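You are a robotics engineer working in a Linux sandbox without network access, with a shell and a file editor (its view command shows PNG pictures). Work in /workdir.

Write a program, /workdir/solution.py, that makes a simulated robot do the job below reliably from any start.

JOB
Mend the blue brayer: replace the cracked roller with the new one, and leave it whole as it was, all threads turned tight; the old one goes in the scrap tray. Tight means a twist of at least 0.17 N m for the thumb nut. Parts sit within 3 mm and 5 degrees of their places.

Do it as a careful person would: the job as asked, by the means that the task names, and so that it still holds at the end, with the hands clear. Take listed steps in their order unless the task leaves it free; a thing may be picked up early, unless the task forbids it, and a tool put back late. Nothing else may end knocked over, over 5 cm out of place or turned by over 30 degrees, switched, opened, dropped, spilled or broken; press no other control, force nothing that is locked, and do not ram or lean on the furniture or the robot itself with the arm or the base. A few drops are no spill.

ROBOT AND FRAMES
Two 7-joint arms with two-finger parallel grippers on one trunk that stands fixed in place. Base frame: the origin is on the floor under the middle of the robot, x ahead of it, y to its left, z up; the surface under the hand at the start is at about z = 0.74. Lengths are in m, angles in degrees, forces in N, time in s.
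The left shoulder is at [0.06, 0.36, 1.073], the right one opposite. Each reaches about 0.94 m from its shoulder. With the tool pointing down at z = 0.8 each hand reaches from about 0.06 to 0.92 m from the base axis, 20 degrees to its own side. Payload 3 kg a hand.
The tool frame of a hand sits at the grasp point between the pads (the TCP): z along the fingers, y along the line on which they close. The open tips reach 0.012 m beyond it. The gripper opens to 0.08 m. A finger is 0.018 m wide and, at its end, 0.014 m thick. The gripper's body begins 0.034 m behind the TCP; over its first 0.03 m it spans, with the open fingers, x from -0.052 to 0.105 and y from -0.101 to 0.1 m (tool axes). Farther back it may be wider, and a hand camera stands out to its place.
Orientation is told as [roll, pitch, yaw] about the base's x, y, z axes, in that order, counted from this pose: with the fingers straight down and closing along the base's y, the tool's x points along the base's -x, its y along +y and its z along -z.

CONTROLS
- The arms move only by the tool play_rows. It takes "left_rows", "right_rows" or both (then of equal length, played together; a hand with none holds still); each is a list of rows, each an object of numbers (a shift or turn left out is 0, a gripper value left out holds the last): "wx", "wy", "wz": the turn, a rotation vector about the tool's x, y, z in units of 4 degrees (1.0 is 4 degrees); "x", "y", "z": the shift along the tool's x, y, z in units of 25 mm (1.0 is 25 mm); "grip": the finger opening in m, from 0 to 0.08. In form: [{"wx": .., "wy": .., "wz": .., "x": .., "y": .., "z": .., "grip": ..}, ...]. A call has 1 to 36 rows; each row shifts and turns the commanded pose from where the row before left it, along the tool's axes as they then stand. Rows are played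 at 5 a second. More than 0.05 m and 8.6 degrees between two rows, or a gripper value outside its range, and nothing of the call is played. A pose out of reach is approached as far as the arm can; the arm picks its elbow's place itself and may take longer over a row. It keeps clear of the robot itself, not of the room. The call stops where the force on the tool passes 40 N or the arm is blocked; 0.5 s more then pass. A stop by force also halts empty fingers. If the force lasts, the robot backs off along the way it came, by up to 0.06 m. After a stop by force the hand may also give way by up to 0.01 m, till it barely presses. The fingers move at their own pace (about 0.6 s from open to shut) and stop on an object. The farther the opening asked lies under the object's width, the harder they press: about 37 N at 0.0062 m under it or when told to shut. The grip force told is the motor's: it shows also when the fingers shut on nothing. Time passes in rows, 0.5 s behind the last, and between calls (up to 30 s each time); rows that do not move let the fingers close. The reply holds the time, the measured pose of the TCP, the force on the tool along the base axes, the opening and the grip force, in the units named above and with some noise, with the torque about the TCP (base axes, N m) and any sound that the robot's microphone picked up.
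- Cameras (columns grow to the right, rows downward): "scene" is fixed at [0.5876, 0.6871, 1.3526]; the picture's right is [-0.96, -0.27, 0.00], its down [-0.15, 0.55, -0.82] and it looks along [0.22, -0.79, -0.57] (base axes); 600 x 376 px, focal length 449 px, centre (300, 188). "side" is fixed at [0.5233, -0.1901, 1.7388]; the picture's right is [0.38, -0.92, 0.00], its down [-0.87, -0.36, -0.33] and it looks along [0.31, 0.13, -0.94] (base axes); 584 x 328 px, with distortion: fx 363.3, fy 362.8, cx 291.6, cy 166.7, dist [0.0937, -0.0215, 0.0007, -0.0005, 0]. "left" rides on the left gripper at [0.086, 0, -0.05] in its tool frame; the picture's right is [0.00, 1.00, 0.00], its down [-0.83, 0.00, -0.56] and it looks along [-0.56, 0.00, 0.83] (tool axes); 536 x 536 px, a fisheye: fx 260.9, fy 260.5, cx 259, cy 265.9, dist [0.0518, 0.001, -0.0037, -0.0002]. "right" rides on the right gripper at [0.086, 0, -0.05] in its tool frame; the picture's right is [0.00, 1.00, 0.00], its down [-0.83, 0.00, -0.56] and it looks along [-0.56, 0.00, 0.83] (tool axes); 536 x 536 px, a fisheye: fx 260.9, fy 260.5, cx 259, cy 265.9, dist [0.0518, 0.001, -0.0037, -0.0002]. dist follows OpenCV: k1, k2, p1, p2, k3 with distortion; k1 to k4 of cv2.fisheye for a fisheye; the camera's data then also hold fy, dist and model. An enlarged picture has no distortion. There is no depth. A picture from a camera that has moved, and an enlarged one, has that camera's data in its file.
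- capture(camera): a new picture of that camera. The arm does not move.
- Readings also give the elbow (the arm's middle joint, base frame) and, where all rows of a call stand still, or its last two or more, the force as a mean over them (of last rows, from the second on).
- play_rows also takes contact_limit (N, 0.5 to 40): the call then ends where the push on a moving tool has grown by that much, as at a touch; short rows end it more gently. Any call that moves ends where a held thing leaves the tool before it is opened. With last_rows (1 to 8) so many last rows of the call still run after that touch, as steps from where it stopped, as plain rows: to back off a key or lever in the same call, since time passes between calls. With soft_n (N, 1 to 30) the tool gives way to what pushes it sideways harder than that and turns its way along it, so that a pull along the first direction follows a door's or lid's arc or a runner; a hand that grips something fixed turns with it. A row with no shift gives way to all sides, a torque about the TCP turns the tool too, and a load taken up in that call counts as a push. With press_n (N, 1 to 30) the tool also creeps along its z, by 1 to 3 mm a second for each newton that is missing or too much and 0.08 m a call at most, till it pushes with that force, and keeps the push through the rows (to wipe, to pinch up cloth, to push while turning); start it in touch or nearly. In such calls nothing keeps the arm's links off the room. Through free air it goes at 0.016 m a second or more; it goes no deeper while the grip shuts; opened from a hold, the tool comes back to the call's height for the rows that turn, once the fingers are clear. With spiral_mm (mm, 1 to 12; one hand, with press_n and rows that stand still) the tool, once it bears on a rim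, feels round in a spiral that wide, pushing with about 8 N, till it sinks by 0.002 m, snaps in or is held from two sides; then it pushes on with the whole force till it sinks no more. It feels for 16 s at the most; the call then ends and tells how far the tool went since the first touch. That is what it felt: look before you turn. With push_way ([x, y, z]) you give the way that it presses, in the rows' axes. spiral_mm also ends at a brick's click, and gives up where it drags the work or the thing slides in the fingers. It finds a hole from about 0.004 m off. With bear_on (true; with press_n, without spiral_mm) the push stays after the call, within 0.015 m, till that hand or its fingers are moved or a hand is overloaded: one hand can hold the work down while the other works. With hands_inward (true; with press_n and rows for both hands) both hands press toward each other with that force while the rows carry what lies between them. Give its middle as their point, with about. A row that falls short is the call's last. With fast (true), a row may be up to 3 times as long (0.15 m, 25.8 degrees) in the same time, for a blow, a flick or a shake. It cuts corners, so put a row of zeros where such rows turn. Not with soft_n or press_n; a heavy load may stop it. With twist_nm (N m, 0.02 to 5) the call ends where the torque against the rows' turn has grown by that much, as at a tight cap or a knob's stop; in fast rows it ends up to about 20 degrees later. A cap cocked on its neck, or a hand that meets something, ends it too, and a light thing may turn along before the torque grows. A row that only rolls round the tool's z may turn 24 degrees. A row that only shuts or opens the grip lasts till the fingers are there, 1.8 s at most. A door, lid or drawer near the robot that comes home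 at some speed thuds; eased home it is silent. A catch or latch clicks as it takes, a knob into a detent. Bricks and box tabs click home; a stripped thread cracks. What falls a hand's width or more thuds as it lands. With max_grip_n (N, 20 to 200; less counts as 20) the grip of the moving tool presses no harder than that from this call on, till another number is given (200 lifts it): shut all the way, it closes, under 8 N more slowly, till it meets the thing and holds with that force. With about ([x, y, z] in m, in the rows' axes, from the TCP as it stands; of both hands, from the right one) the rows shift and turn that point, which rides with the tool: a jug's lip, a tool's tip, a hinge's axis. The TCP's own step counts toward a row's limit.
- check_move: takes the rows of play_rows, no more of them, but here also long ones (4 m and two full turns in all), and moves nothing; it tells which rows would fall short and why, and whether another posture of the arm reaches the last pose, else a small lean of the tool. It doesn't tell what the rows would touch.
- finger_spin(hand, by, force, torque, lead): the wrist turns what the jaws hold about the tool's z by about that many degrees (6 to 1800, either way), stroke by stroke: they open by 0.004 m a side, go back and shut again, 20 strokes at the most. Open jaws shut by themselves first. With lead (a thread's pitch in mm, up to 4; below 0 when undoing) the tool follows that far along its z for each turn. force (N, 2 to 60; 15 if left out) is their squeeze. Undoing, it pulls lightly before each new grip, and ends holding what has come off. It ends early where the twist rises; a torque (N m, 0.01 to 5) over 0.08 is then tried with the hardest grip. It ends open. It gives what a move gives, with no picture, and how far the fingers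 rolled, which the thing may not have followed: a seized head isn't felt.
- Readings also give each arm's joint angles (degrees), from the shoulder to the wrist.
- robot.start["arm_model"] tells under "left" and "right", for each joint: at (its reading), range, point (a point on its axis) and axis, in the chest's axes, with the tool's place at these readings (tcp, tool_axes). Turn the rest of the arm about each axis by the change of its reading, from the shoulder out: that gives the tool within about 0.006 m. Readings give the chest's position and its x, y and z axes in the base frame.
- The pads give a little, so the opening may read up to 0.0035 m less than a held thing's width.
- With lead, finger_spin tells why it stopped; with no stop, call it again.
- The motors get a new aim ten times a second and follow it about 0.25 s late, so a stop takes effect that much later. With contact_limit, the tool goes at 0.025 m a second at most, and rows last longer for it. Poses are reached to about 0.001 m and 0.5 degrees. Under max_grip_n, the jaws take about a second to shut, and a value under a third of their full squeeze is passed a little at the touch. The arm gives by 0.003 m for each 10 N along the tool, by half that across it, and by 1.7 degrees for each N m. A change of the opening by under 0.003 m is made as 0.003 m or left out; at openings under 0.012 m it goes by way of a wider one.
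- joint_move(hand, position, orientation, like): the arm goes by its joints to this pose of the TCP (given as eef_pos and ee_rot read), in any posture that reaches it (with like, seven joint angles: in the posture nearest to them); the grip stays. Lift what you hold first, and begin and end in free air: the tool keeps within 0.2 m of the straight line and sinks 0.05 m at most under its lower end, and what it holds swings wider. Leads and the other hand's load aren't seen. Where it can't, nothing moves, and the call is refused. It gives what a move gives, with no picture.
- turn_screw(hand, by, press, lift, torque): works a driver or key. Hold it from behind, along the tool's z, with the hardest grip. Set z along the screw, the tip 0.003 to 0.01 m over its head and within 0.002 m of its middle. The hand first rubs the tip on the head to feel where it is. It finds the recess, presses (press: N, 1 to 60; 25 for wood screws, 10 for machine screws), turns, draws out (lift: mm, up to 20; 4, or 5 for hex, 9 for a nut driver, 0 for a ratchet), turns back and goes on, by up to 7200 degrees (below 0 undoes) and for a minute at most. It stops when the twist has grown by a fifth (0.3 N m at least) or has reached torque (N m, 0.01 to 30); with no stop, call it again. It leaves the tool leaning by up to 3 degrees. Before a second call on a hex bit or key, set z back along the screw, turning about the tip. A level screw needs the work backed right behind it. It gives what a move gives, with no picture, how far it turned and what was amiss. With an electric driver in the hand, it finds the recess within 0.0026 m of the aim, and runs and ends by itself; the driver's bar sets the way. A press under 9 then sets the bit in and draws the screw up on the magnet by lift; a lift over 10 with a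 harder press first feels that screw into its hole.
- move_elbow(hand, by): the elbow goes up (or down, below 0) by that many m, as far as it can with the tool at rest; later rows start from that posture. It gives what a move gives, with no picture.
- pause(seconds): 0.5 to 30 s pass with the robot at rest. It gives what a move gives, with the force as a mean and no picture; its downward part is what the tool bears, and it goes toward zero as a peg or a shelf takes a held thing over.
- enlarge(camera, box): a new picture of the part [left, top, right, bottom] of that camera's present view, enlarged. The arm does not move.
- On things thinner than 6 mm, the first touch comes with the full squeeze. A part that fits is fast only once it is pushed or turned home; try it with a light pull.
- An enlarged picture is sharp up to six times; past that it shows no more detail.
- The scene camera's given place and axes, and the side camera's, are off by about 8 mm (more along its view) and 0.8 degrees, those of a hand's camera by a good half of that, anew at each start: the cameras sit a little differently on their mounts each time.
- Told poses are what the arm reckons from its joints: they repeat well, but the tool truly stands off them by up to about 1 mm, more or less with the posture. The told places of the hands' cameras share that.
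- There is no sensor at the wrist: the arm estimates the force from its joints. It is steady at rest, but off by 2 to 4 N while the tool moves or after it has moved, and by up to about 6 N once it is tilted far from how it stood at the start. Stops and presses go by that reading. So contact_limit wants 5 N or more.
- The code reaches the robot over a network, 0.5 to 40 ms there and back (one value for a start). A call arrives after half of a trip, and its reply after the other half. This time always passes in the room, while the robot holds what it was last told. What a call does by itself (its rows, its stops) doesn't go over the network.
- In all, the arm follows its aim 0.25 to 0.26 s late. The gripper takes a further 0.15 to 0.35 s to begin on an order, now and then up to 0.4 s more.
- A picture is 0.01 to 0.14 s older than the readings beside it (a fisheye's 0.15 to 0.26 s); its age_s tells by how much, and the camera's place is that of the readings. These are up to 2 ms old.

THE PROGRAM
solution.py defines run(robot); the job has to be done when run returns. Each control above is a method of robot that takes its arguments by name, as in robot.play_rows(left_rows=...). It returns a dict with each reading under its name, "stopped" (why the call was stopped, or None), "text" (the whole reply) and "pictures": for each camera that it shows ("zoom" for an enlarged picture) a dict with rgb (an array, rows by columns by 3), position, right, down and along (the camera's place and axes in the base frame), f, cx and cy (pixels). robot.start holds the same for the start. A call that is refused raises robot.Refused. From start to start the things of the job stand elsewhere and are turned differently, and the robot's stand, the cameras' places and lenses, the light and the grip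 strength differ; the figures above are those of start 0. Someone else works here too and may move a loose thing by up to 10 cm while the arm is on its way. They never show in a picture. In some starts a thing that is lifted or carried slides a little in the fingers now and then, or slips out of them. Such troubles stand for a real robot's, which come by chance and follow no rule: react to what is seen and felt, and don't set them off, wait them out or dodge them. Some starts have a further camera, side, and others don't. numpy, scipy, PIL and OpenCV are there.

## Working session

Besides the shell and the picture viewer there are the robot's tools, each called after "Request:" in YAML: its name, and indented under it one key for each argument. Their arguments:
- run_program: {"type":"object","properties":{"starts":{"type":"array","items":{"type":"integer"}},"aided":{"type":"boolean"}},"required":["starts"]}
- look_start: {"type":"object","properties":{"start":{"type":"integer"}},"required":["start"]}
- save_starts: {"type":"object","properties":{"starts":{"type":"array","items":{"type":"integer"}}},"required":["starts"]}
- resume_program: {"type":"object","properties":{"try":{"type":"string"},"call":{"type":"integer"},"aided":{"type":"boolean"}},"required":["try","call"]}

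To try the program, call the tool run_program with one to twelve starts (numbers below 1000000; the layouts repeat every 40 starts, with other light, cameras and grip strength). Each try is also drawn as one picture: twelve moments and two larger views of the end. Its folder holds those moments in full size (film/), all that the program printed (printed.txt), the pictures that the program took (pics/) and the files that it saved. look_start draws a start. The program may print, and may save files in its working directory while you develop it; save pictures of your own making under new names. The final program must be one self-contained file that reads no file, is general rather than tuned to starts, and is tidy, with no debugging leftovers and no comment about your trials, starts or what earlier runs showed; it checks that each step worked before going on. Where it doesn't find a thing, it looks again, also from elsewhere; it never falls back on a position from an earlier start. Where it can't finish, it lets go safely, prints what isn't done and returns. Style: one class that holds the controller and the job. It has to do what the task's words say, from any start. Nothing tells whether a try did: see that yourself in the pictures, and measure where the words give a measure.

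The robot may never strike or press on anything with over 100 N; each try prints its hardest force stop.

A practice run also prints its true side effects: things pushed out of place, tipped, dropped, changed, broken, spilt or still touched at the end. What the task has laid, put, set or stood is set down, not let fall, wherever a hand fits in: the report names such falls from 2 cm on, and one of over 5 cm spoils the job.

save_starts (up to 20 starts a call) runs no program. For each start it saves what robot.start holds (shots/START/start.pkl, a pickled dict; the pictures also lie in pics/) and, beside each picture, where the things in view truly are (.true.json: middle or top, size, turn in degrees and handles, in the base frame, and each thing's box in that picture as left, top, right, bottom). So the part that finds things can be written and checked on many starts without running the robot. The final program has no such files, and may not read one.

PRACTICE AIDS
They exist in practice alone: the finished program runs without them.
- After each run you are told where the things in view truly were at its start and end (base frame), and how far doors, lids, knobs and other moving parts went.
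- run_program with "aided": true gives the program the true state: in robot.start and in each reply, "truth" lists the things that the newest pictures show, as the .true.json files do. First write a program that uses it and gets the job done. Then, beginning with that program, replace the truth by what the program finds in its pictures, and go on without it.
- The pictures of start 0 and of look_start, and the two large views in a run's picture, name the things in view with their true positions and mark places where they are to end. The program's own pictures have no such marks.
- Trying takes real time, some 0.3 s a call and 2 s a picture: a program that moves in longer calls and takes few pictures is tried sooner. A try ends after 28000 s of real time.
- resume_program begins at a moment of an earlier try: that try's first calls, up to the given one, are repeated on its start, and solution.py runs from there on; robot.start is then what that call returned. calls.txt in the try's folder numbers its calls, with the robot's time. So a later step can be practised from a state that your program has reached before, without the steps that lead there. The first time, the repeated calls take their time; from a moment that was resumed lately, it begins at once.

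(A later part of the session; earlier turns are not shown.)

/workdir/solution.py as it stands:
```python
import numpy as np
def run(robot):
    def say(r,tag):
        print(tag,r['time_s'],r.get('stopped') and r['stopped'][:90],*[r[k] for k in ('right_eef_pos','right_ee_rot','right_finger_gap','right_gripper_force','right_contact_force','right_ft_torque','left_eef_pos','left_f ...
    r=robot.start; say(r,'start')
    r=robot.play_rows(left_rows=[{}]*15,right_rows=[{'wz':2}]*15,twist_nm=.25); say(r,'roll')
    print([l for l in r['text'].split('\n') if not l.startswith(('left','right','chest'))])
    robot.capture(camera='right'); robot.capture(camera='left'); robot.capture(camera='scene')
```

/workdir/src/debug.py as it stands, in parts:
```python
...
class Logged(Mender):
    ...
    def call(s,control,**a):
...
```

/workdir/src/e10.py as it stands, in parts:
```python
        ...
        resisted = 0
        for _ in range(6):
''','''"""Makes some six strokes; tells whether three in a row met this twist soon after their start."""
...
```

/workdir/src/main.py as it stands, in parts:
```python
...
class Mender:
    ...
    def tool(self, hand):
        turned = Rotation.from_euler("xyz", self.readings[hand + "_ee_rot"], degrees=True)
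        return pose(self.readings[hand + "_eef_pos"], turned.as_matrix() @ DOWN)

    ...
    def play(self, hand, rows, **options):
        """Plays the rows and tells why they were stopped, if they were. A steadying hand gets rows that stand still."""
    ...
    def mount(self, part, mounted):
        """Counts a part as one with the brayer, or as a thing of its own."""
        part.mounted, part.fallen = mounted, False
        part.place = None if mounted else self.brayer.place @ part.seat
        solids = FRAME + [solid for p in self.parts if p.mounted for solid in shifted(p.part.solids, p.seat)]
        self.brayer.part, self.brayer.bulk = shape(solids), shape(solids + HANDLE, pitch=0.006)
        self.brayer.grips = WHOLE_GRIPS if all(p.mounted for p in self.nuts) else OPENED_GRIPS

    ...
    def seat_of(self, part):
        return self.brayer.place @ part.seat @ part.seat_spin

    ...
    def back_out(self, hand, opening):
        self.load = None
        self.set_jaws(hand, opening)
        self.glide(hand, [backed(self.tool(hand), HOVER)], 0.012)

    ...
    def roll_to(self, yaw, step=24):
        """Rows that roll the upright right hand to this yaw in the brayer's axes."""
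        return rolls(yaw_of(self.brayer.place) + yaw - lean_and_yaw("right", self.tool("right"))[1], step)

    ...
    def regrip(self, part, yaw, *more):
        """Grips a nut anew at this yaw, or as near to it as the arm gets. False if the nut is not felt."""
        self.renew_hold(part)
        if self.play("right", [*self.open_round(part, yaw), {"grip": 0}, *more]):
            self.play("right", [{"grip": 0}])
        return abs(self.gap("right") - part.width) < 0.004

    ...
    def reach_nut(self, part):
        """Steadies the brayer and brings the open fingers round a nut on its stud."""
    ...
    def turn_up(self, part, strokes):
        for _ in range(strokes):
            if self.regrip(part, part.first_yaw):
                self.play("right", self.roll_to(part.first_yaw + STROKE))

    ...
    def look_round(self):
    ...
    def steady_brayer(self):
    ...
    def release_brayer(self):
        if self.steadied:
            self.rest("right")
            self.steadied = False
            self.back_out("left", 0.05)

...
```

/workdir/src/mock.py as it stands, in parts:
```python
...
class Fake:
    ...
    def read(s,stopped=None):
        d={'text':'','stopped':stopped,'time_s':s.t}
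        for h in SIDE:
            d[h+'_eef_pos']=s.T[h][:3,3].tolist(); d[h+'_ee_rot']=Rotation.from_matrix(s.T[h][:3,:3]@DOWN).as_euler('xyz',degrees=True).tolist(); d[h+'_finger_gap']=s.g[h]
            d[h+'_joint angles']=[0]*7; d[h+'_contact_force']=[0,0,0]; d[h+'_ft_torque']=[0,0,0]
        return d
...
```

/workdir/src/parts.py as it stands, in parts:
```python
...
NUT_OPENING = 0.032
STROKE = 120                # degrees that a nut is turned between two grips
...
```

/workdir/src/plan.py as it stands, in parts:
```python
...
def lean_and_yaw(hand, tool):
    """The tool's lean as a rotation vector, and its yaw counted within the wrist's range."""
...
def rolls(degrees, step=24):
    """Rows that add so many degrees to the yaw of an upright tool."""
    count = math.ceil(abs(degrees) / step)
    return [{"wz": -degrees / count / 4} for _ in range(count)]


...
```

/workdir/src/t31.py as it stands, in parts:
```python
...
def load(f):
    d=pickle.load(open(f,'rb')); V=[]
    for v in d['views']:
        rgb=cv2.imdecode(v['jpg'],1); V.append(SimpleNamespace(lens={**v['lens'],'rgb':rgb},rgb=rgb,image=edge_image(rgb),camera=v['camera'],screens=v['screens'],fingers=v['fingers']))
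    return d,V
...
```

```bash
cd /workdir/src && cat mk.sh; grep -l finger_spin *.py old/*.py 2>/dev/null | head; grep -l finger_spin ../runs/*/solution.py | head -20; cat x24.py; python3 - <<'E'
import pickle,glob
d=pickle.load(open(sorted(glob.glob('../runs/041_start494/v*farthumbnut_match.pkl'))[-1],'rb'))
for t in d['truth']: print(t)
E
```

```text
#!/bin/bash
# mk.sh [UPTO] [state.pkl]  -> debug build ; mk.sh final -> final build
cd /workdir/src
if [ "$1" = final ]; then python3 build.py geo.py parts.py fit.py find.py plan.py main.py; exit; fi
python3 build.py geo.py parts.py fit.py find.py plan.py main.py debug.py
echo "UPTO=${1:-None}" >> ../solution.py
if [ -n "$2" ]; then echo "RESUME='$(base64 -w0 $2)'" >> ../solution.py; python3 -c "
import pickle;print('resume at call',pickle.load(open('$2','rb'))[1]['n'])"; fi
python3 -c "import sys;sys.path.insert(0,'/workdir');import solution"
../runs/004_start6/solution.py
../runs/006_start6/solution.py
_c=Logged.call
def c2(s,control,**a):
    rep=_c(s,control,**a)
    if control=='play_rows': s.say('   L',np.round(np.array(rep['left_eef_pos'])*1000,1),'F',rep['left_contact_force'],'T',rep['left_ft_torque'],'gap',rep['left_finger_gap'],rep['left_gripper_force'],rep['stopped'] and 'STOP')
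    return rep
Logged.call=c2
HOLD = pose((0, 0.120, 0.0195)) @ turn("x", -20) @ upright((0, 0, 0), -90)
_b=Logged.bring
def b2(s,p):
    s.release_brayer(); s.steady_brayer(); s.look('right',carry(s.brayer.place,[(0,.1,.02),(0,.14,.02)])); s.call('enlarge',camera='left',box=[130,150,400,420]); _b(s,p)
Logged.bring=b2
{'name': 'brayer frame', 'centre': [0.695, 0.022, 0.766], 'size': [0.13, 0.2, 0.052], 'yaw': -1.0, 'tilt': 0, 'foot_top_z': [0.74, 0.792]}
{'name': 'new roller', 'centre': [0.692, -0.062, 0.77], 'size': [0.128, 0.043, 0.043], 'yaw': -1.0, 'tilt': 23, 'foot_top_z': [0.742, 0.799]}
{'name': 'keeper plate', 'centre': [0.693, -0.043, 0.786], 'size': [0.13, 0.069, 0.02], 'yaw': -1.0, 'tilt': 0, 'foot_top_z': [0.776, 0.797]}
{'name': 'thumb nut', 'centre': [0.644, -0.019, 0.789], 'size': [0.025, 0.025, 0.016], 'yaw': -72.0, 'tilt': 0, 'foot_top_z': [0.781, 0.797]}
{'name': 'thumb nut', 'centre': [0.744, -0.021, 0.79], 'size': [0.025, 0.025, 0.016], 'yaw': -94.0, 'tilt': 0, 'foot_top_z': [0.782, 0.798]}
{'name': 'cracked roller', 'centre': [0.711, 0.298, 0.766], 'size': [0.128, 0.043, 0.043], 'yaw': 3.0, 'tilt': 22, 'foot_top_z': [0.737, 0.794]}
{'name': 'scrap', 'top': [0.71, 0.3, 0.744], 'size': [0.114, 0.174], 'yaw': -87.0}
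{'name': 'scrap tray', 'centre': [0.71, 0.3, 0.755], 'size': [0.12, 0.18, 0.03], 'yaw': -87.0, 'tilt': 0, 'foot_top_z': [0.74, 0.77]}
{'name': 'roller cradle', 'centre': [0.71, -0.24, 0.758], 'size': [0.13, 0.126, 0.036], 'yaw': 0.0, 'tilt': 0, 'foot_top_z': [0.74, 0.776]}
{'name': 'leaflet', 'centre': [1.018, 0.08, 0.873], 'size': [0.42, 0.193, 0.265], 'yaw': -98.0, 'tilt': 0, 'foot_top_z': [0.74, 1.005]}
```

```bash
cd /workdir/src && cat > x25.py <<'E'
def xrun(s):
    s.drops={}; s.look_round(); s.steady_brayer(); out=[]
    def nyaw(p):
        s.call('enlarge',camera='right',box=[200,200,320,320])
        T=[t for t in s.readings['truth'] if t['name']=='thumb nut']; c=s.seat_of(p)[:3,3]
        t=min(T,key=lambda t:math.dist(t['centre'][:2],c[:2])); return t['yaw'],t['centre'][2]
    def yaw(): return lean_and_yaw('right',s.tool('right'))[1]
    def tests(p,state,n):
        for k in range(n):
            for kind,rows,opt in (('plain6',rolls(-6,8)+[{}]*3,{}),('t8',rolls(-32,8),dict(twist_nm=.25)),('t3',rolls(-18,3),dict(twist_nm=.25)),('t8b',rolls(-32,8),dict(twist_nm=.35))):
                s.regrip(p,p.first_yaw+STROKE); T0=s.readings['right_ft_torque'][2]; y0=yaw(); g=s.readings['right_gripper_force']
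                st=s.play('right',rows,**opt); T1=s.readings['right_ft_torque'][2]; y1=yaw()
                s.say('X',p.name[:4].strip(),state,kind,'T %.2f %.2f'%(T0,T1),'turn %.1f'%(y1-y0),'grip',g,(st or '')[:17],*(nyaw(p) if kind=='t8b' else ()))
    for p in s.nuts:
        s.reach_nut(p); s.say('X start',nyaw(p)); tests(p,'first',1); s.turn_up(p,5); s.say('X up',nyaw(p))
        tests(p,'free',3)
        for k in range(7):
            s.regrip(p,p.first_yaw+STROKE); T0=s.readings['right_ft_torque'][2]
            s.play('right',s.roll_to(p.first_yaw,16)+[{}]*2); T1=s.readings['right_ft_torque'][2]
            s.say('X',p.name[:4].strip(),'stroke',k,'T %.2f %.2f'%(T0,T1),'F',s.readings['right_contact_force'],nyaw(p))
        tests(p,'tight',3); s.back_out('right',NUT_OPENING); s.mount(p,True)
    s.release_brayer(); print('done')
Logged.run=xrun
SAVE=False
E
./mk.sh && cat x25.py >> ../solution.py
```

```text
(no output)
```

Request:
run_program:
  starts: [494,480,325,338,389,2]
  aided: true

```text
start 494: the program ran to its end; ended at 504 s after 294 calls; force stops 0; side effects: none; picture: runs/044_start494/film.png
truly, at the start (base frame, m): brayer frame middle [0.756, 0.033, 0.766], turned -7.0 degrees; new roller middle [0.566, -0.083, 0.762], turned 90.0 degrees; keeper plate middle [0.748, -0.031, 0.786], turned -7.0 degrees; thumb nut middle [0.701, -0.003, 0.789], turned -7.0 degrees; thumb nut middle [0.801, -0.015, 0.789], turned -7.0 degrees; cracked roller middle [0.746, -0.051, 0.77], turned -7.0 degrees; scrap top [0.71, 0.3, 0.744], turned -87.0 degrees; scrap tray middle [0.71, 0.3, 0.755], turned -87.0 degrees; roller cradle middle [0.71, -0.24, 0.758], turned 0.0 degrees
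truly, at the end (base frame, m): brayer frame middle [0.696, 0.026, 0.766], turned -5.0 degrees; new roller middle [0.566, -0.083, 0.762], turned 90.0 degrees; keeper plate middle [0.691, -0.038, 0.786], turned -5.0 degrees; thumb nut middle [0.643, -0.012, 0.789], turned -18.0 degrees; thumb nut middle [0.743, -0.02, 0.789], turned -21.0 degrees; cracked roller middle [0.689, -0.057, 0.77], turned -5.0 degrees; scrap top [0.71, 0.3, 0.744], turned -87.0 degrees; scrap tray middle [0.71, 0.3, 0.755], turned -87.0 degrees; leaflet middle [1.018, 0.08, 0.873], turned -98.0 degrees; roller cradle middle [0.71, -0.24, 0.758], turned 0.0 degrees
done

start 480: the program ran to its end; ended at 574 s after 336 calls; force stops 0; side effects: none; picture: runs/044_start480/film.png
truly, at the start (base frame, m): brayer frame middle [0.789, -0.077, 0.766], turned -17.0 degrees; new roller middle [0.941, -0.281, 0.762], turned -37.0 degrees; keeper plate middle [0.769, -0.139, 0.786], turned -17.0 degrees; thumb nut middle [0.728, -0.102, 0.789], turned -17.0 degrees; thumb nut middle [0.824, -0.132, 0.789], turned -17.0 degrees; cracked roller middle [0.764, -0.157, 0.77], turned -17.0 degrees; scrap top [0.81, 0.2, 0.744], turned -87.0 degrees; roller cradle middle [0.81, -0.34, 0.758], turned 0.0 degrees
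truly, at the end (base frame, m): brayer frame middle [0.719, -0.086, 0.766], turned -11.0 degrees; new roller middle [0.755, -0.476, 0.762], turned 0.0 degrees; keeper plate middle [0.707, -0.149, 0.786], turned -11.0 degrees; thumb nut middle [0.662, -0.118, 0.789], turned -25.0 degrees; thumb nut middle [0.76, -0.136, 0.789], turned -31.0 degrees; cracked roller middle [0.703, -0.168, 0.77], turned -10.0 degrees; scrap top [0.81, 0.2, 0.744], turned -87.0 degrees; scrap tray middle [0.81, 0.2, 0.755], turned -87.0 degrees; roller cradle middle [0.81, -0.34, 0.758], turned 0.0 degrees; leaflet middle [1.119, 0.019, 0.873], turned -94.0 degrees
done

start 325: the program ran to its end; ended at 536 s after 316 calls; force stops 0; side effects: none; picture: runs/044_start325/film.png
truly, at the start (base frame, m): brayer frame middle [0.743, 0.037, 0.766], turned -23.0 degrees; new roller middle [0.691, -0.165, 0.762], turned 162.0 degrees; keeper plate middle [0.718, -0.022, 0.786], turned -23.0 degrees; thumb nut middle [0.681, 0.018, 0.789], turned -23.0 degrees; thumb nut middle [0.773, -0.021, 0.789], turned -23.0 degrees; cracked roller middle [0.711, -0.04, 0.77], turned -23.0 degrees; scrap top [0.76, 0.25, 0.744], turned -87.0 degrees; roller cradle middle [0.76, -0.29, 0.758], turned 0.0 degrees; scrap tray middle [0.76, 0.25, 0.755], turned -87.0 degrees
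truly, at the end (base frame, m): brayer frame middle [0.669, 0.046, 0.766], turned 4.0 degrees; new roller middle [0.747, -0.414, 0.762], turned 180.0 degrees; keeper plate middle [0.673, -0.019, 0.786], turned 4.0 degrees; thumb nut middle [0.622, 0.0, 0.789], turned -8.0 degrees; thumb nut middle [0.722, 0.007, 0.789], turned -11.0 degrees; cracked roller middle [0.676, -0.039, 0.77], turned 4.0 degrees; scrap top [0.76, 0.25, 0.744], turned -87.0 degrees; scrap tray middle [0.76, 0.25, 0.755], turned -87.0 degrees; roller cradle middle [0.76, -0.29, 0.758], turned 0.0 degrees; leaflet middle [1.034, -0.013, 0.873], turned -106.0 degrees
done

start 338: the program ran to its end; ended at 606 s after 346 calls; force stops 0; side effects: none; picture: runs/044_start338/film.png
truly, at the start (base frame, m): brayer frame middle [0.699, -0.146, 0.766], turned 6.0 degrees; new roller middle [0.878, -0.074, 0.762], turned 52.0 degrees; keeper plate middle [0.705, -0.21, 0.786], turned 6.0 degrees; thumb nut middle [0.653, -0.192, 0.789], turned 6.0 degrees; thumb nut middle [0.753, -0.183, 0.789], turned 6.0 degrees; cracked roller middle [0.707, -0.229, 0.77], turned 6.0 degrees; scrap top [0.81, 0.2, 0.744], turned -87.0 degrees; roller cradle middle [0.81, -0.34, 0.758], turned 0.0 degrees; scrap tray middle [0.81, 0.2, 0.755], turned -87.0 degrees
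truly, at the end (base frame, m): brayer frame middle [0.706, -0.095, 0.766], turned -5.0 degrees; new roller middle [0.754, -0.477, 0.762], turned 0.0 degrees; keeper plate middle [0.7, -0.159, 0.786], turned -5.0 degrees; thumb nut middle [0.652, -0.132, 0.789], turned -17.0 degrees; thumb nut middle [0.752, -0.141, 0.789], turned -18.0 degrees; cracked roller middle [0.699, -0.179, 0.77], turned -5.0 degrees; scrap top [0.81, 0.2, 0.744], turned -87.0 degrees; scrap tray middle [0.81, 0.2, 0.755], turned -87.0 degrees; roller cradle middle [0.81, -0.34, 0.758], turned 0.0 degrees; leaflet middle [1.076, -0.149, 0.873], turned -96.0 degrees
done

start 389: the program ran to its end; ended at 594 s after 348 calls; force stops 0; side effects: none; picture: runs/044_start389/film.png
truly, at the start (base frame, m): brayer frame middle [0.691, 0.023, 0.766], turned 1.0 degrees; new roller middle [0.825, 0.087, 0.762], turned -96.0 degrees; keeper plate middle [0.692, -0.042, 0.786], turned 1.0 degrees; thumb nut middle [0.642, -0.02, 0.789], turned 1.0 degrees; thumb nut middle [0.742, -0.018, 0.789], turned 1.0 degrees; cracked roller middle [0.693, -0.061, 0.77], turned 1.0 degrees; scrap top [0.76, 0.25, 0.744], turned -87.0 degrees; scrap tray middle [0.76, 0.25, 0.755], turned -87.0 degrees; roller cradle middle [0.76, -0.29, 0.758], turned 0.0 degrees
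truly, at the end (base frame, m): brayer frame middle [0.67, 0.023, 0.766], turned 5.0 degrees; new roller middle [0.746, -0.415, 0.762], turned 180.0 degrees; keeper plate middle [0.677, -0.041, 0.786], turned 5.0 degrees; thumb nut middle [0.625, -0.023, 0.789], turned -6.0 degrees; thumb nut middle [0.724, -0.014, 0.789], turned -9.0 degrees; cracked roller middle [0.678, -0.061, 0.77], turned 5.0 degrees; scrap top [0.76, 0.25, 0.744], turned -87.0 degrees; scrap tray middle [0.76, 0.25, 0.755], turned -87.0 degrees; roller cradle middle [0.76, -0.29, 0.758], turned 0.0 degrees; leaflet middle [1.039, 0.025, 0.873], turned -94.0 degrees
done

start 2: the program ran to its end; ended at 547 s after 319 calls; force stops 0; side effects: none; picture: runs/044_start2/film.png
truly, at the start (base frame, m): brayer frame middle [0.635, -0.133, 0.766], turned -5.0 degrees; new roller middle [0.82, -0.096, 0.762], turned 105.0 degrees; keeper plate middle [0.629, -0.197, 0.786], turned -5.0 degrees; thumb nut middle [0.581, -0.171, 0.789], turned -5.0 degrees; thumb nut middle [0.681, -0.179, 0.789], turned -5.0 degrees; cracked roller middle [0.628, -0.217, 0.77], turned -5.0 degrees; scrap top [0.71, 0.15, 0.744], turned -87.0 degrees; roller cradle middle [0.71, -0.39, 0.758], turned 0.0 degrees; scrap tray middle [0.71, 0.15, 0.755], turned -87.0 degrees
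truly, at the end (base frame, m): brayer frame middle [0.644, -0.134, 0.766], turned -15.0 degrees; new roller middle [0.795, -0.257, 0.762], turned 0.0 degrees; keeper plate middle [0.628, -0.197, 0.786], turned -15.0 degrees; thumb nut middle [0.585, -0.162, 0.789], turned -27.0 degrees; thumb nut middle [0.682, -0.188, 0.789], turned -28.0 degrees; cracked roller middle [0.623, -0.216, 0.77], turned -15.0 degrees; scrap top [0.71, 0.15, 0.744], turned -87.0 degrees; scrap tray middle [0.71, 0.15, 0.755], turned -87.0 degrees; roller cradle middle [0.71, -0.39, 0.758], turned 0.0 degrees; leaflet middle [1.002, 0.008, 0.873], turned -99.0 degrees
done
```

```bash
cd /workdir/runs && grep " X " 044_start494/log.txt | cut -c12-120 | head -75; grep -il "crack\b\|sound" 044*/log.txt; for k in plain6 "t8 " t3 t8b; do for st in free tight; do echo "== $k $st"; grep -h " X .* $st $k" 044*/log.txt | sed -E 's/.* T (\S+) (\S+) turn (\S+) grip (\S+) ?(stopped in row ([0-9]+))?.*/\1 \2 \3 \6/' | awk '{printf "%.2f/%s/%s  ", $2-$1,$3,$4}'; echo; done; done
```

```text
 X start (0.0, 0.789)
 X near first plain6 T 0.03 0.29 turn -5.7 grip 44.8 
 X near first t8 T -0.02 -0.08 turn -0.8 grip 45.1 stopped in row 2 
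 X near first t3 T 0.12 -0.12 turn -0.6 grip 45.2 stopped in row 2 
 X near first t8b T 0.16 0.04 turn -2.3 grip 45.4 stopped in row 2  -10.0 0.789
 X up (-130.0, 0.791)
 X near free plain6 T -0.04 0.11 turn -6.0 grip 45.2 
 X near free t8 T -0.09 0.03 turn -31.9 grip 45.1 
 X near free t3 T 0.16 0.11 turn -17.9 grip 45.0 
 X near free t8b T -0.06 0.04 turn -32.0 grip 44.8  141.0 0.79
 X near free plain6 T -0.12 0.00 turn -6.2 grip 44.9 
 X near free t8 T -0.05 -0.09 turn -32.2 grip 45.5 
 X near free t3 T -0.13 0.15 turn -3.8 grip 44.9 stopped in row 3 
 X near free t8b T 0.07 0.09 turn -32.4 grip 44.8  68.0 0.79
 X near free plain6 T 0.01 -0.05 turn -6.1 grip 45.0 
 X near free t8 T -0.16 0.14 turn -6.2 grip 45.1 stopped in row 3 
 X near free t3 T -0.02 0.02 turn -18.0 grip 44.8 
 X near free t8b T -0.09 0.13 turn -31.9 grip 44.9  6.0 0.79
 X near stroke 0 T -0.05 0.09 F [-0.7, -0.6, -0.4] (-114.0, 0.79)
 X near stroke 1 T 0.18 0.00 F [-0.2, -0.9, 0.7] (126.0, 0.789)
 X near stroke 2 T -0.01 -0.08 F [-1.2, -0.2, 1.4] (6.0, 0.789)
 X near stroke 3 T 0.15 -0.06 F [1.0, -1.7, 1.2] (-12.0, 0.789)
 X near stroke 4 T -0.21 -0.03 F [-0.4, -0.6, 1.5] (-13.0, 0.789)
 X near stroke 5 T 0.12 0.10 F [0.6, -0.3, 1.1] (-13.0, 0.789)
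 X near stroke 6 T -0.01 0.10 F [1.8, 1.7, -0.5] (-13.0, 0.789)
 X near tight plain6 T -0.08 0.55 turn -5.5 grip 44.6 
 X near tight t8 T -0.03 -0.08 turn -2.9 grip 45.4 stopped in row 2 
 X near tight t3 T 0.14 0.09 turn -5.1 grip 44.9 stopped in row 3 
 X near tight t8b T 0.17 -0.31 turn -18.8 grip 44.8 stopped in row 3  -14.0 0.789
 X near tight plain6 T -0.11 0.14 turn -5.7 grip 44.8 
 X near tight t8 T 0.03 -0.06 turn -4.8 grip 44.6 stopped in row 2 
 X near tight t3 T -0.07 -0.08 turn -3.0 grip 45.3 stopped in row 3 
 X near tight t8b T 0.10 0.19 turn -7.9 grip 45.4 stopped in row 3  -15.0 0.789
 X near tight plain6 T 0.10 0.24 turn -5.6 grip 45.2 
 X near tight t8 T 0.08 -0.03 turn -3.9 grip 45.2 stopped in row 2 
 X near tight t3 T -0.04 -0.07 turn -6.9 grip 45.0 stopped in row 4 
 X near tight t8b T -0.08 -0.09 turn -7.5 grip 44.7 stopped in row 3  -15.0 0.789
 X start (-2.0, 0.789)
 X far first plain6 T -0.05 -0.12 turn -6.3 grip 45.1 
 X far first t8 T 0.15 -0.38 turn -19.1 grip 45.3 stopped in row 4 
 X far first t3 T 0.11 -0.16 turn -1.4 grip 45.2 stopped in row 2 
 X far first t8b T 0.08 -0.03 turn -22.6 grip 44.6 stopped in row 4  -13.0 0.789
 X up (-142.0, 0.791)
 X far free plain6 T 0.03 0.07 turn -6.0 grip 45.1 
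 X far free t8 T -0.19 0.12 turn -10.5 grip 44.7 stopped in row 3 
 X far free t3 T -0.01 0.01 turn -18.0 grip 44.5 
 X far free t8b T -0.13 -0.04 turn -32.1 grip 45.3  153.0 0.79
 X far free plain6 T -0.08 -0.06 turn -5.9 grip 45.4 
 X far free t8 T -0.03 -0.20 turn -32.2 grip 45.3 
 X far free t3 T 0.06 -0.08 turn -18.4 grip 45.1 
 X far free t8b T -0.01 -0.02 turn -32.3 grip 44.8  65.0 0.79
 X far free plain6 T 0.24 0.06 turn -6.0 grip 45.2 
 X far free t8 T -0.03 0.08 turn -31.9 grip 45.2 
 X far free t3 T 0.07 -0.02 turn -18.3 grip 45.1 
 X far free t8b T 0.14 -0.10 turn -31.9 grip 44.6  -23.0 0.79
 X far stroke 0 T 0.03 -0.12 F [0.8, -1.2, -0.1] (-143.0, 0.79)
 X far stroke 1 T -0.05 0.09 F [0.4, -1.4, -0.9] (97.0, 0.789)
 X far stroke 2 T -0.15 0.17 F [1.6, -1.9, -0.5] (-15.0, 0.789)
 X far stroke 3 T 0.16 0.42 F [1.1, -0.6, -0.8] (-16.0, 0.789)
 X far stroke 4 T 0.20 0.27 F [-0.8, -0.4, -0.1] (-16.0, 0.789)
 X far stroke 5 T 0.20 0.13 F [-0.1, -1.4, -0.1] (-17.0, 0.789)
 X far stroke 6 T 0.06 0.21 F [-1.6, -1.7, -0.8] (-17.0, 0.789)
 X far tight plain6 T 0.02 0.21 turn -5.4 grip 45.2 
 X far tight t8 T 0.09 0.06 turn -1.0 grip 45.5 stopped in row 2 
 X far tight t3 T 0.18 0.10 turn -0.4 grip 44.8 stopped in row 2 
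 X far tight t8b T -0.09 -0.04 turn -1.6 grip 45.2 stopped in row 2  -18.0 0.789
 X far tight plain6 T -0.15 0.15 turn -5.6 grip 44.4 
 X far tight t8 T -0.11 0.11 turn -1.0 grip 45.3 stopped in row 2 
 X far tight t3 T -0.04 -0.07 turn -0.4 grip 45.2 stopped in row 2 
 X far tight t8b T 0.03 0.15 turn -2.2 grip 44.9 stopped in row 2  -19.0 0.789
 X far tight plain6 T 0.06 0.09 turn -5.4 grip 45.3 
 X far tight t8 T 0.08 0.04 turn -1.2 grip 45.6 stopped in row 2 
 X far tight t3 T -0.04 -0.04 turn -0.6 grip 45.0 stopped in row 2 
 X far tight t8b T 0.03 0.17 turn -1.7 grip 45.1 stopped in row 2  -21.0 0.789
== plain6 free
0.01/-6.0/  0.08/-5.9/  -0.06/-5.9/  -0.02/-6.2/  -0.09/-6.1/  0.02/-5.9/  0.04/-5.6/  0.04/-5.8/  -0.24/-6.0/  0.00/-5.9/  -0.02/-6.3/  -0.02/-5.6/  0.11/-5.9/  0.01/-5.7/  -0.06/-6.2/  -0.09/-5.6/  -0.07/-5.8/  0.07/-5.7/  -0.14/-5.8/  0.01/-6.0/  -0.08/-5.9/  0.01/-5.8/  -0.01/-5.7/  -0.11/-5.8/  0.07/-5.7/  0.01/-5.6/  0.03/-6.3/  0.00/-5.9/  -0.02/-6.0/  0.17/-5.7/  0.15/-6.0/  0.12/-6.2/  -0.06/-6.1/  0.04/-6.0/  0.02/-5.9/  -0.18/-6.0/  
== plain6 tight
0.19/-5.7/  0.17/-5.4/  0.22/-5.7/  0.11/-5.6/  0.08/-6.0/  0.14/-5.9/  0.31/-5.6/  0.19/-5.6/  0.16/-5.4/  0.26/-6.1/  0.12/-5.8/  0.23/-5.3/  0.27/-5.6/  0.12/-5.7/  0.09/-5.4/  0.04/-6.2/  0.34/-5.8/  0.15/-5.8/  0.15/-5.6/  0.22/-5.5/  0.23/-5.5/  -0.04/-5.8/  0.04/-5.6/  0.23/-5.7/  0.02/-5.8/  0.16/-5.7/  -0.03/-5.8/  0.25/-5.3/  0.44/-5.0/  0.12/-5.5/  0.63/-5.5/  0.25/-5.7/  0.14/-5.6/  0.19/-5.4/  0.30/-5.6/  0.03/-5.4/  
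== t8  free
0.17/-21.3/4  0.02/-32.1/  0.10/-32.1/  0.10/-31.8/  0.13/-31.6/  -0.06/-32.0/  -0.04/-32.2/  0.18/-32.1/  0.09/-32.1/  0.15/-32.4/  0.12/-32.1/  0.04/-32.2/  0.06/-32.4/  0.03/-31.9/  0.04/-32.0/  0.06/-31.9/  0.00/-32.0/  -0.09/-32.0/  -0.06/-32.1/  -0.09/-31.9/  -0.16/-32.0/  -0.04/-31.9/  -0.04/-32.4/  0.15/-32.0/  0.10/-32.2/  -0.07/-31.8/  0.07/-31.9/  0.10/-32.2/  -0.10/-32.1/  0.12/-31.9/  0.12/-31.9/  -0.04/-32.2/  0.30/-6.2/3  0.31/-10.5/3  -0.17/-32.2/  0.11/-31.9/  
== t8  tight
-0.09/-3.1/2  -0.18/-3.6/2  0.06/-3.7/2  -0.10/-2.2/2  -0.09/-1.2/2  -0.16/-1.6/2  0.01/-4.1/2  0.30/-3.8/2  -0.05/-5.4/3  -0.25/-1.3/2  0.07/-0.2/2  0.14/-0.6/2  0.30/-2.9/2  0.19/-3.1/2  0.09/-3.9/2  -0.10/-1.6/2  -0.14/-26.4/4  -0.21/-0.5/2  -0.15/-3.9/2  -0.06/-3.2/2  -0.22/-3.9/2  0.05/-2.1/2  0.07/-0.4/2  -0.04/-1.4/2  -0.27/-8.5/3  -0.22/-6.5/3  -0.20/-9.4/3  -0.18/-1.2/2  0.15/-2.0/2  -0.32/-2.4/2  -0.05/-2.9/2  -0.09/-4.8/2  -0.11/-3.9/2  -0.03/-1.0/2  0.22/-1.0/2  -0.04/-1.2/2  
== t3 free
0.07/-18.2/  -0.05/-18.1/  0.04/-17.7/  0.08/-17.8/  -0.01/-17.9/  0.00/-17.7/  0.04/-18.3/  0.16/-17.8/  0.06/-18.5/  0.02/-17.9/  0.05/-17.8/  0.01/-18.0/  -0.03/-17.7/  0.05/-18.0/  0.02/-18.0/  0.03/-17.9/  0.13/-18.0/  -0.23/-17.9/  -0.03/-18.3/  -0.02/-18.1/  -0.04/-17.9/  -0.05/-17.9/  0.09/-17.7/  0.01/-17.8/  0.12/-17.9/  -0.06/-18.0/  -0.11/-17.9/  0.10/-17.7/  -0.12/-18.0/  0.13/-18.0/  -0.05/-17.9/  0.28/-3.8/3  0.04/-18.0/  0.02/-18.0/  -0.14/-18.4/  -0.09/-18.3/  
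== t3 tight
-0.02/-2.1/3  -0.18/-3.4/3  -0.03/-5.5/3  0.02/-1.1/2  -0.02/-0.6/2  -0.09/-0.3/2  -0.25/-3.9/3  -0.05/-5.0/3  -0.10/-5.2/4  -0.15/-1.1/2  -0.13/-0.3/2  -0.04/-0.3/2  -0.15/-2.6/3  -0.16/-3.0/3  -0.24/-4.6/3  -0.18/-0.8/2  -0.08/-1.0/2  -0.17/-0.4/2  -0.08/-2.3/3  -0.28/-4.2/3  0.00/-4.3/3  -0.11/-0.6/2  -0.13/-0.5/2  0.06/-0.3/2  -0.16/-8.5/4  -0.31/-10.4/5  -0.37/-3.0/3  -0.43/-1.4/2  -0.29/-4.2/3  -0.09/-1.8/2  -0.05/-5.1/3  -0.01/-3.0/3  -0.03/-6.9/4  -0.08/-0.4/2  -0.03/-0.4/2  0.00/-0.6/2  
== t8b free
-0.07/-32.2/  -0.02/-32.1/  -0.01/-32.3/  0.01/-31.9/  -0.03/-32.1/  -0.03/-32.2/  -0.05/-32.2/  0.00/-32.3/  -0.18/-32.2/  -0.08/-31.8/  0.05/-32.4/  0.03/-32.4/  0.04/-31.8/  -0.07/-32.1/  -0.09/-32.3/  -0.15/-32.4/  0.00/-32.3/  0.06/-31.7/  0.10/-32.4/  -0.11/-32.0/  0.00/-32.2/  0.08/-32.0/  0.02/-31.8/  -0.04/-32.3/  -0.03/-32.3/  0.00/-32.7/  0.04/-31.8/  0.01/-31.9/  -0.05/-32.3/  0.18/-31.7/  0.10/-32.0/  0.02/-32.4/  0.22/-31.9/  0.09/-32.1/  -0.01/-32.3/  -0.24/-31.9/  
== t8b tight
0.11/-5.1/3  0.12/-6.4/3  -0.15/-5.4/3  0.14/-2.3/2  -0.11/-30.2/4  0.30/-31.4/  0.16/-4.7/2  -0.12/-7.0/3  -0.16/-32.4/  0.02/-29.1/4  0.09/-1.2/2  0.11/-1.4/2  0.06/-8.0/3  0.06/-6.8/3  0.05/-5.8/3  0.12/-31.3/  -0.30/-3.1/2  0.09/-0.8/2  0.04/-5.6/3  0.02/-6.2/3  0.18/-5.7/3  -0.23/-27.7/4  0.17/-1.6/2  0.12/-1.5/2  -0.20/-11.8/3  -0.25/-10.3/3  -0.02/-13.0/4  0.19/-3.2/2  -0.04/-4.5/2  -0.06/-5.8/3  -0.48/-18.8/3  0.09/-7.9/3  -0.01/-7.5/3  0.05/-1.6/2  0.12/-2.2/2  0.14/-1.7/2  
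```

```bash
cd /workdir/runs && for d in 044*; do echo $d $(grep -m1 " X near first t8 " $d/log.txt | sed -E 's/.*grip (\S+).*/\1/') $(grep -h " X start\| X .* stroke [2-6]" $d/log.txt | sed -E 's/.*\((\S+), .*/\1/' | tr '\n' ' '); done; python3 twist.py 0[34] 2>&1 | sed -n '1,5p;$p' | cut -c1-900; grep -l "turn_down .* 24 -> True" 0[234]*/log.txt; ls /workdir/shots | wc -l
```

```text
044_start2 36.7 -10.0 -17.0 -20.0 -21.0 -21.0 -21.0 -12.0 -22.0 -23.0 -24.0 -24.0 -24.0
044_start325 37.4 10.0 -1.0 -1.0 -2.0 -2.0 -3.0 7.0 -4.0 -4.0 -5.0 -6.0 -6.0
044_start338 34.9 0.0 -10.0 -10.0 -11.0 -12.0 -12.0 -2.0 -13.0 -13.0 -14.0 -14.0 -15.0
044_start389 39.1 10.0 0.0 -1.0 -1.0 -2.0 -2.0 7.0 -3.0 -4.0 -4.0 -5.0 -6.0
044_start480 44.5 -5.0 -21.0 -21.0 -22.0 -23.0 -23.0 -8.0 -25.0 -26.0 -27.0 -27.0 -28.0
044_start494 45.1 0.0 6.0 -12.0 -13.0 -13.0 -13.0 -2.0 -15.0 -16.0 -16.0 -17.0 -17.0
false stops 100 Tz [-0.32, -0.24, -0.18, -0.03, 0.08, 0.15, 0.25, 0.35, 0.37] Counter({3: 43, 4: 20, 5: 16, 6: 14, 9: 3, 2: 2, 15: 1, 8: 1}) Counter({('far', 24): 48, ('near', 24): 45, ('far', 8): 7})
tight 95 d [-5.9, -5.81, -0.63, -0.2, 0.0, 0.2, 0.53, 0.71, 0.8]
-3 Tz [-0.4, -0.39, -0.32, -0.21, -0.09, -0.01, 0.15, 0.18, 0.18] [(2, 14), (3, 10), (4, 5), (5, 6), (6, 3), (7, 2), (11, 4), (12, 2), (14, 1), (15, 2)]
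-2 Tz [-0.45, -0.43, -0.38, -0.24, -0.13, -0.03, 0.14, 0.22, 0.23] [(2, 40), (3, 28), (4, 8), (5, 5), (6, 5), (7, 6), (9, 2), (10, 1)]
-1 Tz [-0.43, -0.41, -0.37, -0.2, -0.13, -0.02, 0.16, 0.2, 0.22] [(2, 54), (3, 29), (4, 8), (5, 2), (6, 1), (7, 1)]
down but not found tight [('030_start139', 'near', -2.2, []), ('030_start139', 'near', -4.3, []), ('030_start139', 'near', -5.8, [(0.25, 3, 0.1)]), ('031_start139', 'near', -2.0, []), ('031_start139', 'near', -4.1, []), ('031_start139', 'near', -5.8, [(0.25, 5, -0.18)]), ('032_start213', 'near', -0.1, [(0.25, 15, 0.1), (0.25, 15, -0.26)]), ('032_start213', 'far', -0.3, []), ('032_start218', 'far', -0.2, []), ('034_start281', 'far', -0.2, [(0.25, 13, -0.09)]), ('036_start364', 'near', -0.3, [(0.25, 7, -0.06), (0.25, 14, -0.23)]), ('036_start364', 'far', -0.1, [])]
028_start139/log.txt
032_start237/log.txt
034_start300/log.txt
40
```

```bash
cd /workdir/src && python3 - <<'E'
s=open('x25.py').read()
s=s.replace("(('plain6',rolls(-6,8)+[{}]*3,{}),('t8',rolls(-32,8),dict(twist_nm=.25)),('t3',rolls(-18,3),dict(twist_nm=.25)),('t8b',rolls(-32,8),dict(twist_nm=.35)))","(('t17',rolls(-32,8),dict(twist_nm=.17)),('t21',rolls(-32,8),dict(twist_nm=.21)),('t8b',rolls(-32,8),dict(twist_nm=.25)))")
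s=s.replace("tests(p,'tight',3)","tests(p,'tight',4)").replace("range(7)","range(6)")
open('x26.py','w').write(s)
E
./mk.sh && cat x26.py >> ../solution.py; cd ../runs; for d in 032_start237 034_start300; do grep -n "turn_down\|nut_rise\|twist_nm" $d/log.txt | sed -E 's/\(right hand.*//' | cut -c1-110 | grep -B6 -A8 "24 -> True"; done
```

```text
248: 480  815.8    nut_rise far thumb nut -> 0.0063 gaps 0.0275 0.0323 F [-1.1, -1.4, 0.9]
249: 492  847.9     ! {'twist_nm': 0.25} stopped in row 4 
250: 492  847.9    turn_down far thumb nut 24 -> False gaps 0.0275 0.0237 F [0.0, -0.4, 2.0]
253: 495  850.6    nut_rise far thumb nut -> 0.0046 gaps 0.0275 0.0317 F [0.5, 0.4, 1.7]
254: 501  866.4     ! {'twist_nm': 0.25} stopped in row 3 
255: 503  870.5     ! {'twist_nm': 0.25} stopped in row 3 
256: 503  870.5    turn_down far thumb nut 24 -> True gaps 0.0275 0.024 F [-0.6, -2.0, 1.8]
259: 506  873.7    nut_rise far thumb nut -> 0.0037 gaps 0.0275 0.032 F [-0.2, -2.0, 0.3]
260: 514  903.6     ! {'twist_nm': 0.25} stopped in row 9 
261: 516  912.1     ! {'twist_nm': 0.25} stopped in row 15 
262: 520  926.8     ! {'twist_nm': 0.25} stopped in row 6 
263: 522  934.2    turn_down far thumb nut 8 -> False gaps 0.0275 0.024 F [-0.9, 0.4, 1.9]
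266: 525  937.2    nut_rise far thumb nut -> 0.0034 gaps 0.0275 0.032 F [0.4, -0.2, 2.0]
267: 529  948.2     ! {'twist_nm': 0.25} stopped in row 3 
268: 531  953.3     ! {'twist_nm': 0.25} stopped in row 9 
386: 782 1270.1     ! {'twist_nm': 0.25} stopped in row 2 
387: 782 1270.1    turn_down near thumb nut 8 -> True gaps 0.0276 0.0236 F [-0.1, -1.0, 1.0]
390: 785 1273.0    nut_rise near thumb nut -> 0.0004 gaps 0.0274 0.0315 F [-0.1, 2.4, -0.3]
469: 913 1503.1    nut_rise far thumb nut -> 0.0061 gaps 0.0277 0.0317 F [2.0, 0.1, -0.2]
470: 923 1530.0     ! {'twist_nm': 0.25} stopped in row 3 
471: 925 1533.8     ! {'twist_nm': 0.25} stopped in row 2 
472: 925 1533.8    turn_down far thumb nut 24 -> True gaps 0.0277 0.0239 F [2.8, -0.3, 1.1]
475: 928 1537.1    nut_rise far thumb nut -> 0.0048 gaps 0.0276 0.0319 F [-0.4, -0.7, -0.3]
476: 948 1590.6    turn_down far thumb nut 24 -> False gaps 0.0276 0.0239 F [-2.3, -1.6, 0.0]
479: 951 1593.3    nut_rise far thumb nut -> 0.0040 gaps 0.0276 0.0319 F [-0.6, -0.3, -0.1]
480: 953 1598.0     ! {'twist_nm': 0.25} stopped in row 3 
481: 963 1625.7    turn_down far thumb nut 24 -> False gaps 0.0276 0.0239 F [-4.2, 1.4, 1.1]
484: 966 1628.8    nut_rise far thumb nut -> 0.0024 gaps 0.0276 0.0319 F [0.6, 0.2, -1.0]
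485: 978 1675.5     ! {'twist_nm': 0.25} stopped in row 16 
486: 978 1675.5    turn_down far thumb nut 8 -> False gaps 0.0276 0.0239 F [-1.5, 0.4, -0.1]
```

Request:
run_program:
  starts: [213,218,281,364,300,237]
  aided: true

```text
start 213: the program ran to its end; ended at 511 s after 308 calls; force stops 0; side effects: none; picture: runs/045_start213/film.png
truly, at the start (base frame, m): brayer frame middle [0.736, 0.05, 0.766], turned -27.0 degrees; new roller middle [0.708, -0.3, 0.768], turned 98.0 degrees; keeper plate middle [0.706, -0.008, 0.786], turned -27.0 degrees; thumb nut middle [0.672, 0.035, 0.789], turned -27.0 degrees; thumb nut middle [0.761, -0.011, 0.789], turned -27.0 degrees; cracked roller middle [0.697, -0.025, 0.77], turned -27.0 degrees; scrap top [0.71, 0.25, 0.744], turned -87.0 degrees; scrap tray middle [0.71, 0.25, 0.755], turned -87.0 degrees; roller cradle middle [0.733, -0.278, 0.758], turned 5.0 degrees
truly, at the end (base frame, m): brayer frame middle [0.624, 0.073, 0.766], turned 12.0 degrees; new roller middle [0.735, -0.422, 0.762], turned -180.0 degrees; keeper plate middle [0.638, 0.01, 0.786], turned 12.0 degrees; thumb nut middle [0.584, 0.021, 0.789], turned -1.0 degrees; thumb nut middle [0.682, 0.043, 0.789], turned -4.0 degrees; cracked roller middle [0.642, -0.009, 0.77], turned 12.0 degrees; scrap top [0.71, 0.25, 0.744], turned -87.0 degrees; scrap tray middle [0.71, 0.25, 0.755], turned -87.0 degrees; roller cradle middle [0.734, -0.278, 0.758], turned 5.0 degrees; leaflet middle [1.024, 0.08, 0.873], turned -110.0 degrees
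done

start 218: the program ran to its end; ended at 551 s after 334 calls; force stops 0; side effects: none; picture: runs/045_start218/film.png
truly, at the start (base frame, m): brayer frame middle [0.699, -0.146, 0.766], turned 6.0 degrees; new roller middle [0.878, -0.074, 0.762], turned 52.0 degrees; keeper plate middle [0.705, -0.21, 0.786], turned 6.0 degrees; thumb nut middle [0.653, -0.192, 0.789], turned 6.0 degrees; thumb nut middle [0.753, -0.183, 0.789], turned 6.0 degrees; cracked roller middle [0.707, -0.229, 0.77], turned 6.0 degrees; scrap top [0.81, 0.2, 0.744], turned -87.0 degrees; scrap tray middle [0.81, 0.2, 0.755], turned -87.0 degrees
truly, at the end (base frame, m): brayer frame middle [0.705, -0.095, 0.766], turned -5.0 degrees; new roller middle [0.754, -0.48, 0.762], turned -1.0 degrees; keeper plate middle [0.699, -0.16, 0.786], turned -5.0 degrees; thumb nut middle [0.651, -0.133, 0.789], turned -16.0 degrees; thumb nut middle [0.751, -0.142, 0.789], turned -18.0 degrees; cracked roller middle [0.697, -0.179, 0.77], turned -5.0 degrees; scrap top [0.81, 0.2, 0.744], turned -87.0 degrees; scrap tray middle [0.81, 0.2, 0.755], turned -87.0 degrees; roller cradle middle [0.81, -0.34, 0.758], turned 0.0 degrees; leaflet middle [1.076, -0.149, 0.873], turned -96.0 degrees
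done

start 281: the program ran to its end; ended at 481 s after 282 calls; force stops 0; side effects: none; picture: runs/045_start281/film.png
truly, at the start (base frame, m): brayer frame middle [0.679, 0.139, 0.766], turned -30.0 degrees; new roller middle [0.695, -0.121, 0.77], turned 14.0 degrees; keeper plate middle [0.647, 0.083, 0.786], turned -30.0 degrees; thumb nut middle [0.615, 0.127, 0.789], turned -30.0 degrees; thumb nut middle [0.702, 0.077, 0.789], turned -30.0 degrees; cracked roller middle [0.637, 0.066, 0.77], turned -30.0 degrees; scrap top [0.71, 0.35, 0.744], turned -87.0 degrees; scrap tray middle [0.71, 0.35, 0.755], turned -87.0 degrees; roller cradle middle [0.705, -0.16, 0.758], turned 14.0 degrees
truly, at the end (base frame, m): brayer frame middle [0.618, 0.134, 0.766], turned 7.0 degrees; new roller middle [0.695, -0.121, 0.77], turned 14.0 degrees; keeper plate middle [0.626, 0.07, 0.786], turned 7.0 degrees; thumb nut middle [0.574, 0.086, 0.789], turned -3.0 degrees; thumb nut middle [0.673, 0.099, 0.789], turned -5.0 degrees; cracked roller middle [0.628, 0.05, 0.77], turned 7.0 degrees; scrap top [0.71, 0.35, 0.744], turned -87.0 degrees; scrap tray middle [0.71, 0.35, 0.755], turned -87.0 degrees; leaflet middle [0.967, 0.09, 0.873], turned -94.0 degrees; roller cradle middle [0.705, -0.16, 0.758], turned 14.0 degrees
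done

start 364: the program ran to its end; ended at 468 s after 286 calls; force stops 0; side effects: none; picture: runs/045_start364/film.png
truly, at the start (base frame, m): brayer frame middle [0.703, -0.113, 0.766], turned 4.0 degrees; new roller middle [0.751, -0.282, 0.762], turned -21.0 degrees; keeper plate middle [0.708, -0.178, 0.786], turned 4.0 degrees; thumb nut middle [0.656, -0.159, 0.789], turned 4.0 degrees; thumb nut middle [0.756, -0.152, 0.789], turned 4.0 degrees; cracked roller middle [0.709, -0.197, 0.77], turned 4.0 degrees; scrap top [0.71, 0.15, 0.744], turned -87.0 degrees; roller cradle middle [0.718, -0.388, 0.758], turned 16.0 degrees
truly, at the end (base frame, m): brayer frame middle [0.657, -0.127, 0.766], turned -18.0 degrees; new roller middle [0.751, -0.282, 0.762], turned -21.0 degrees; keeper plate middle [0.637, -0.188, 0.786], turned -18.0 degrees; thumb nut middle [0.597, -0.151, 0.789], turned -28.0 degrees; thumb nut middle [0.692, -0.182, 0.789], turned -30.0 degrees; cracked roller middle [0.63, -0.207, 0.77], turned -18.0 degrees; scrap top [0.71, 0.15, 0.744], turned -87.0 degrees; scrap tray middle [0.71, 0.15, 0.755], turned -87.0 degrees; roller cradle middle [0.718, -0.388, 0.758], turned 16.0 degrees; leaflet middle [0.96, -0.068, 0.873], turned -94.0 degrees
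done

start 300: the program ran to its end; ended at 486 s after 302 calls; force stops 0; side effects: none; picture: runs/045_start300/film.png
truly, at the start (base frame, m): brayer frame middle [0.76, -0.094, 0.766], turned 31.0 degrees; new roller middle [0.899, -0.327, 0.77], turned -19.0 degrees; keeper plate middle [0.793, -0.15, 0.786], turned 31.0 degrees; thumb nut middle [0.739, -0.156, 0.789], turned 31.0 degrees; thumb nut middle [0.825, -0.105, 0.789], turned 31.0 degrees; cracked roller middle [0.803, -0.166, 0.77], turned 31.0 degrees; scrap top [0.81, 0.2, 0.744], turned -87.0 degrees; scrap tray middle [0.81, 0.2, 0.755], turned -87.0 degrees
truly, at the end (base frame, m): brayer frame middle [0.725, -0.086, 0.766], turned -4.0 degrees; new roller middle [0.754, -0.481, 0.762], turned 1.0 degrees; keeper plate middle [0.721, -0.15, 0.786], turned -4.0 degrees; thumb nut middle [0.672, -0.124, 0.789], turned -15.0 degrees; thumb nut middle [0.772, -0.131, 0.789], turned -15.0 degrees; cracked roller middle [0.72, -0.17, 0.77], turned -4.0 degrees; scrap top [0.81, 0.2, 0.744], turned -87.0 degrees; scrap tray middle [0.81, 0.2, 0.755], turned -87.0 degrees; roller cradle middle [0.886, -0.364, 0.758], turned -20.0 degrees; leaflet middle [1.094, -0.063, 0.873], turned -87.0 degrees
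done

start 237: the program ran to its end; ended at 511 s after 310 calls; force stops 0; side effects: none; picture: runs/045_start237/film.png
truly, at the start (base frame, m): brayer frame middle [0.699, 0.109, 0.766], turned -10.0 degrees; new roller middle [0.813, -0.145, 0.768], turned 63.0 degrees; keeper plate middle [0.688, 0.045, 0.786], turned -10.0 degrees; thumb nut middle [0.642, 0.076, 0.789], turned -10.0 degrees; thumb nut middle [0.741, 0.059, 0.789], turned -10.0 degrees; cracked roller middle [0.684, 0.026, 0.77], turned -10.0 degrees; scrap top [0.76, 0.35, 0.744], turned -87.0 degrees; scrap tray middle [0.76, 0.35, 0.755], turned -87.0 degrees; roller cradle middle [0.834, -0.165, 0.758], turned -26.0 degrees
truly, at the end (base frame, m): brayer frame middle [0.674, 0.075, 0.766], turned -3.0 degrees; new roller middle [0.743, -0.294, 0.762], turned 0.0 degrees; keeper plate middle [0.67, 0.01, 0.786], turned -3.0 degrees; thumb nut middle [0.622, 0.035, 0.789], turned -14.0 degrees; thumb nut middle [0.722, 0.03, 0.789], turned -17.0 degrees; cracked roller middle [0.67, -0.01, 0.77], turned -3.0 degrees; scrap top [0.76, 0.35, 0.744], turned -87.0 degrees; scrap tray middle [0.76, 0.35, 0.755], turned -87.0 degrees; roller cradle middle [0.835, -0.165, 0.758], turned -26.0 degrees; leaflet middle [1.063, 0.191, 0.873], turned -107.0 degrees
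done
```

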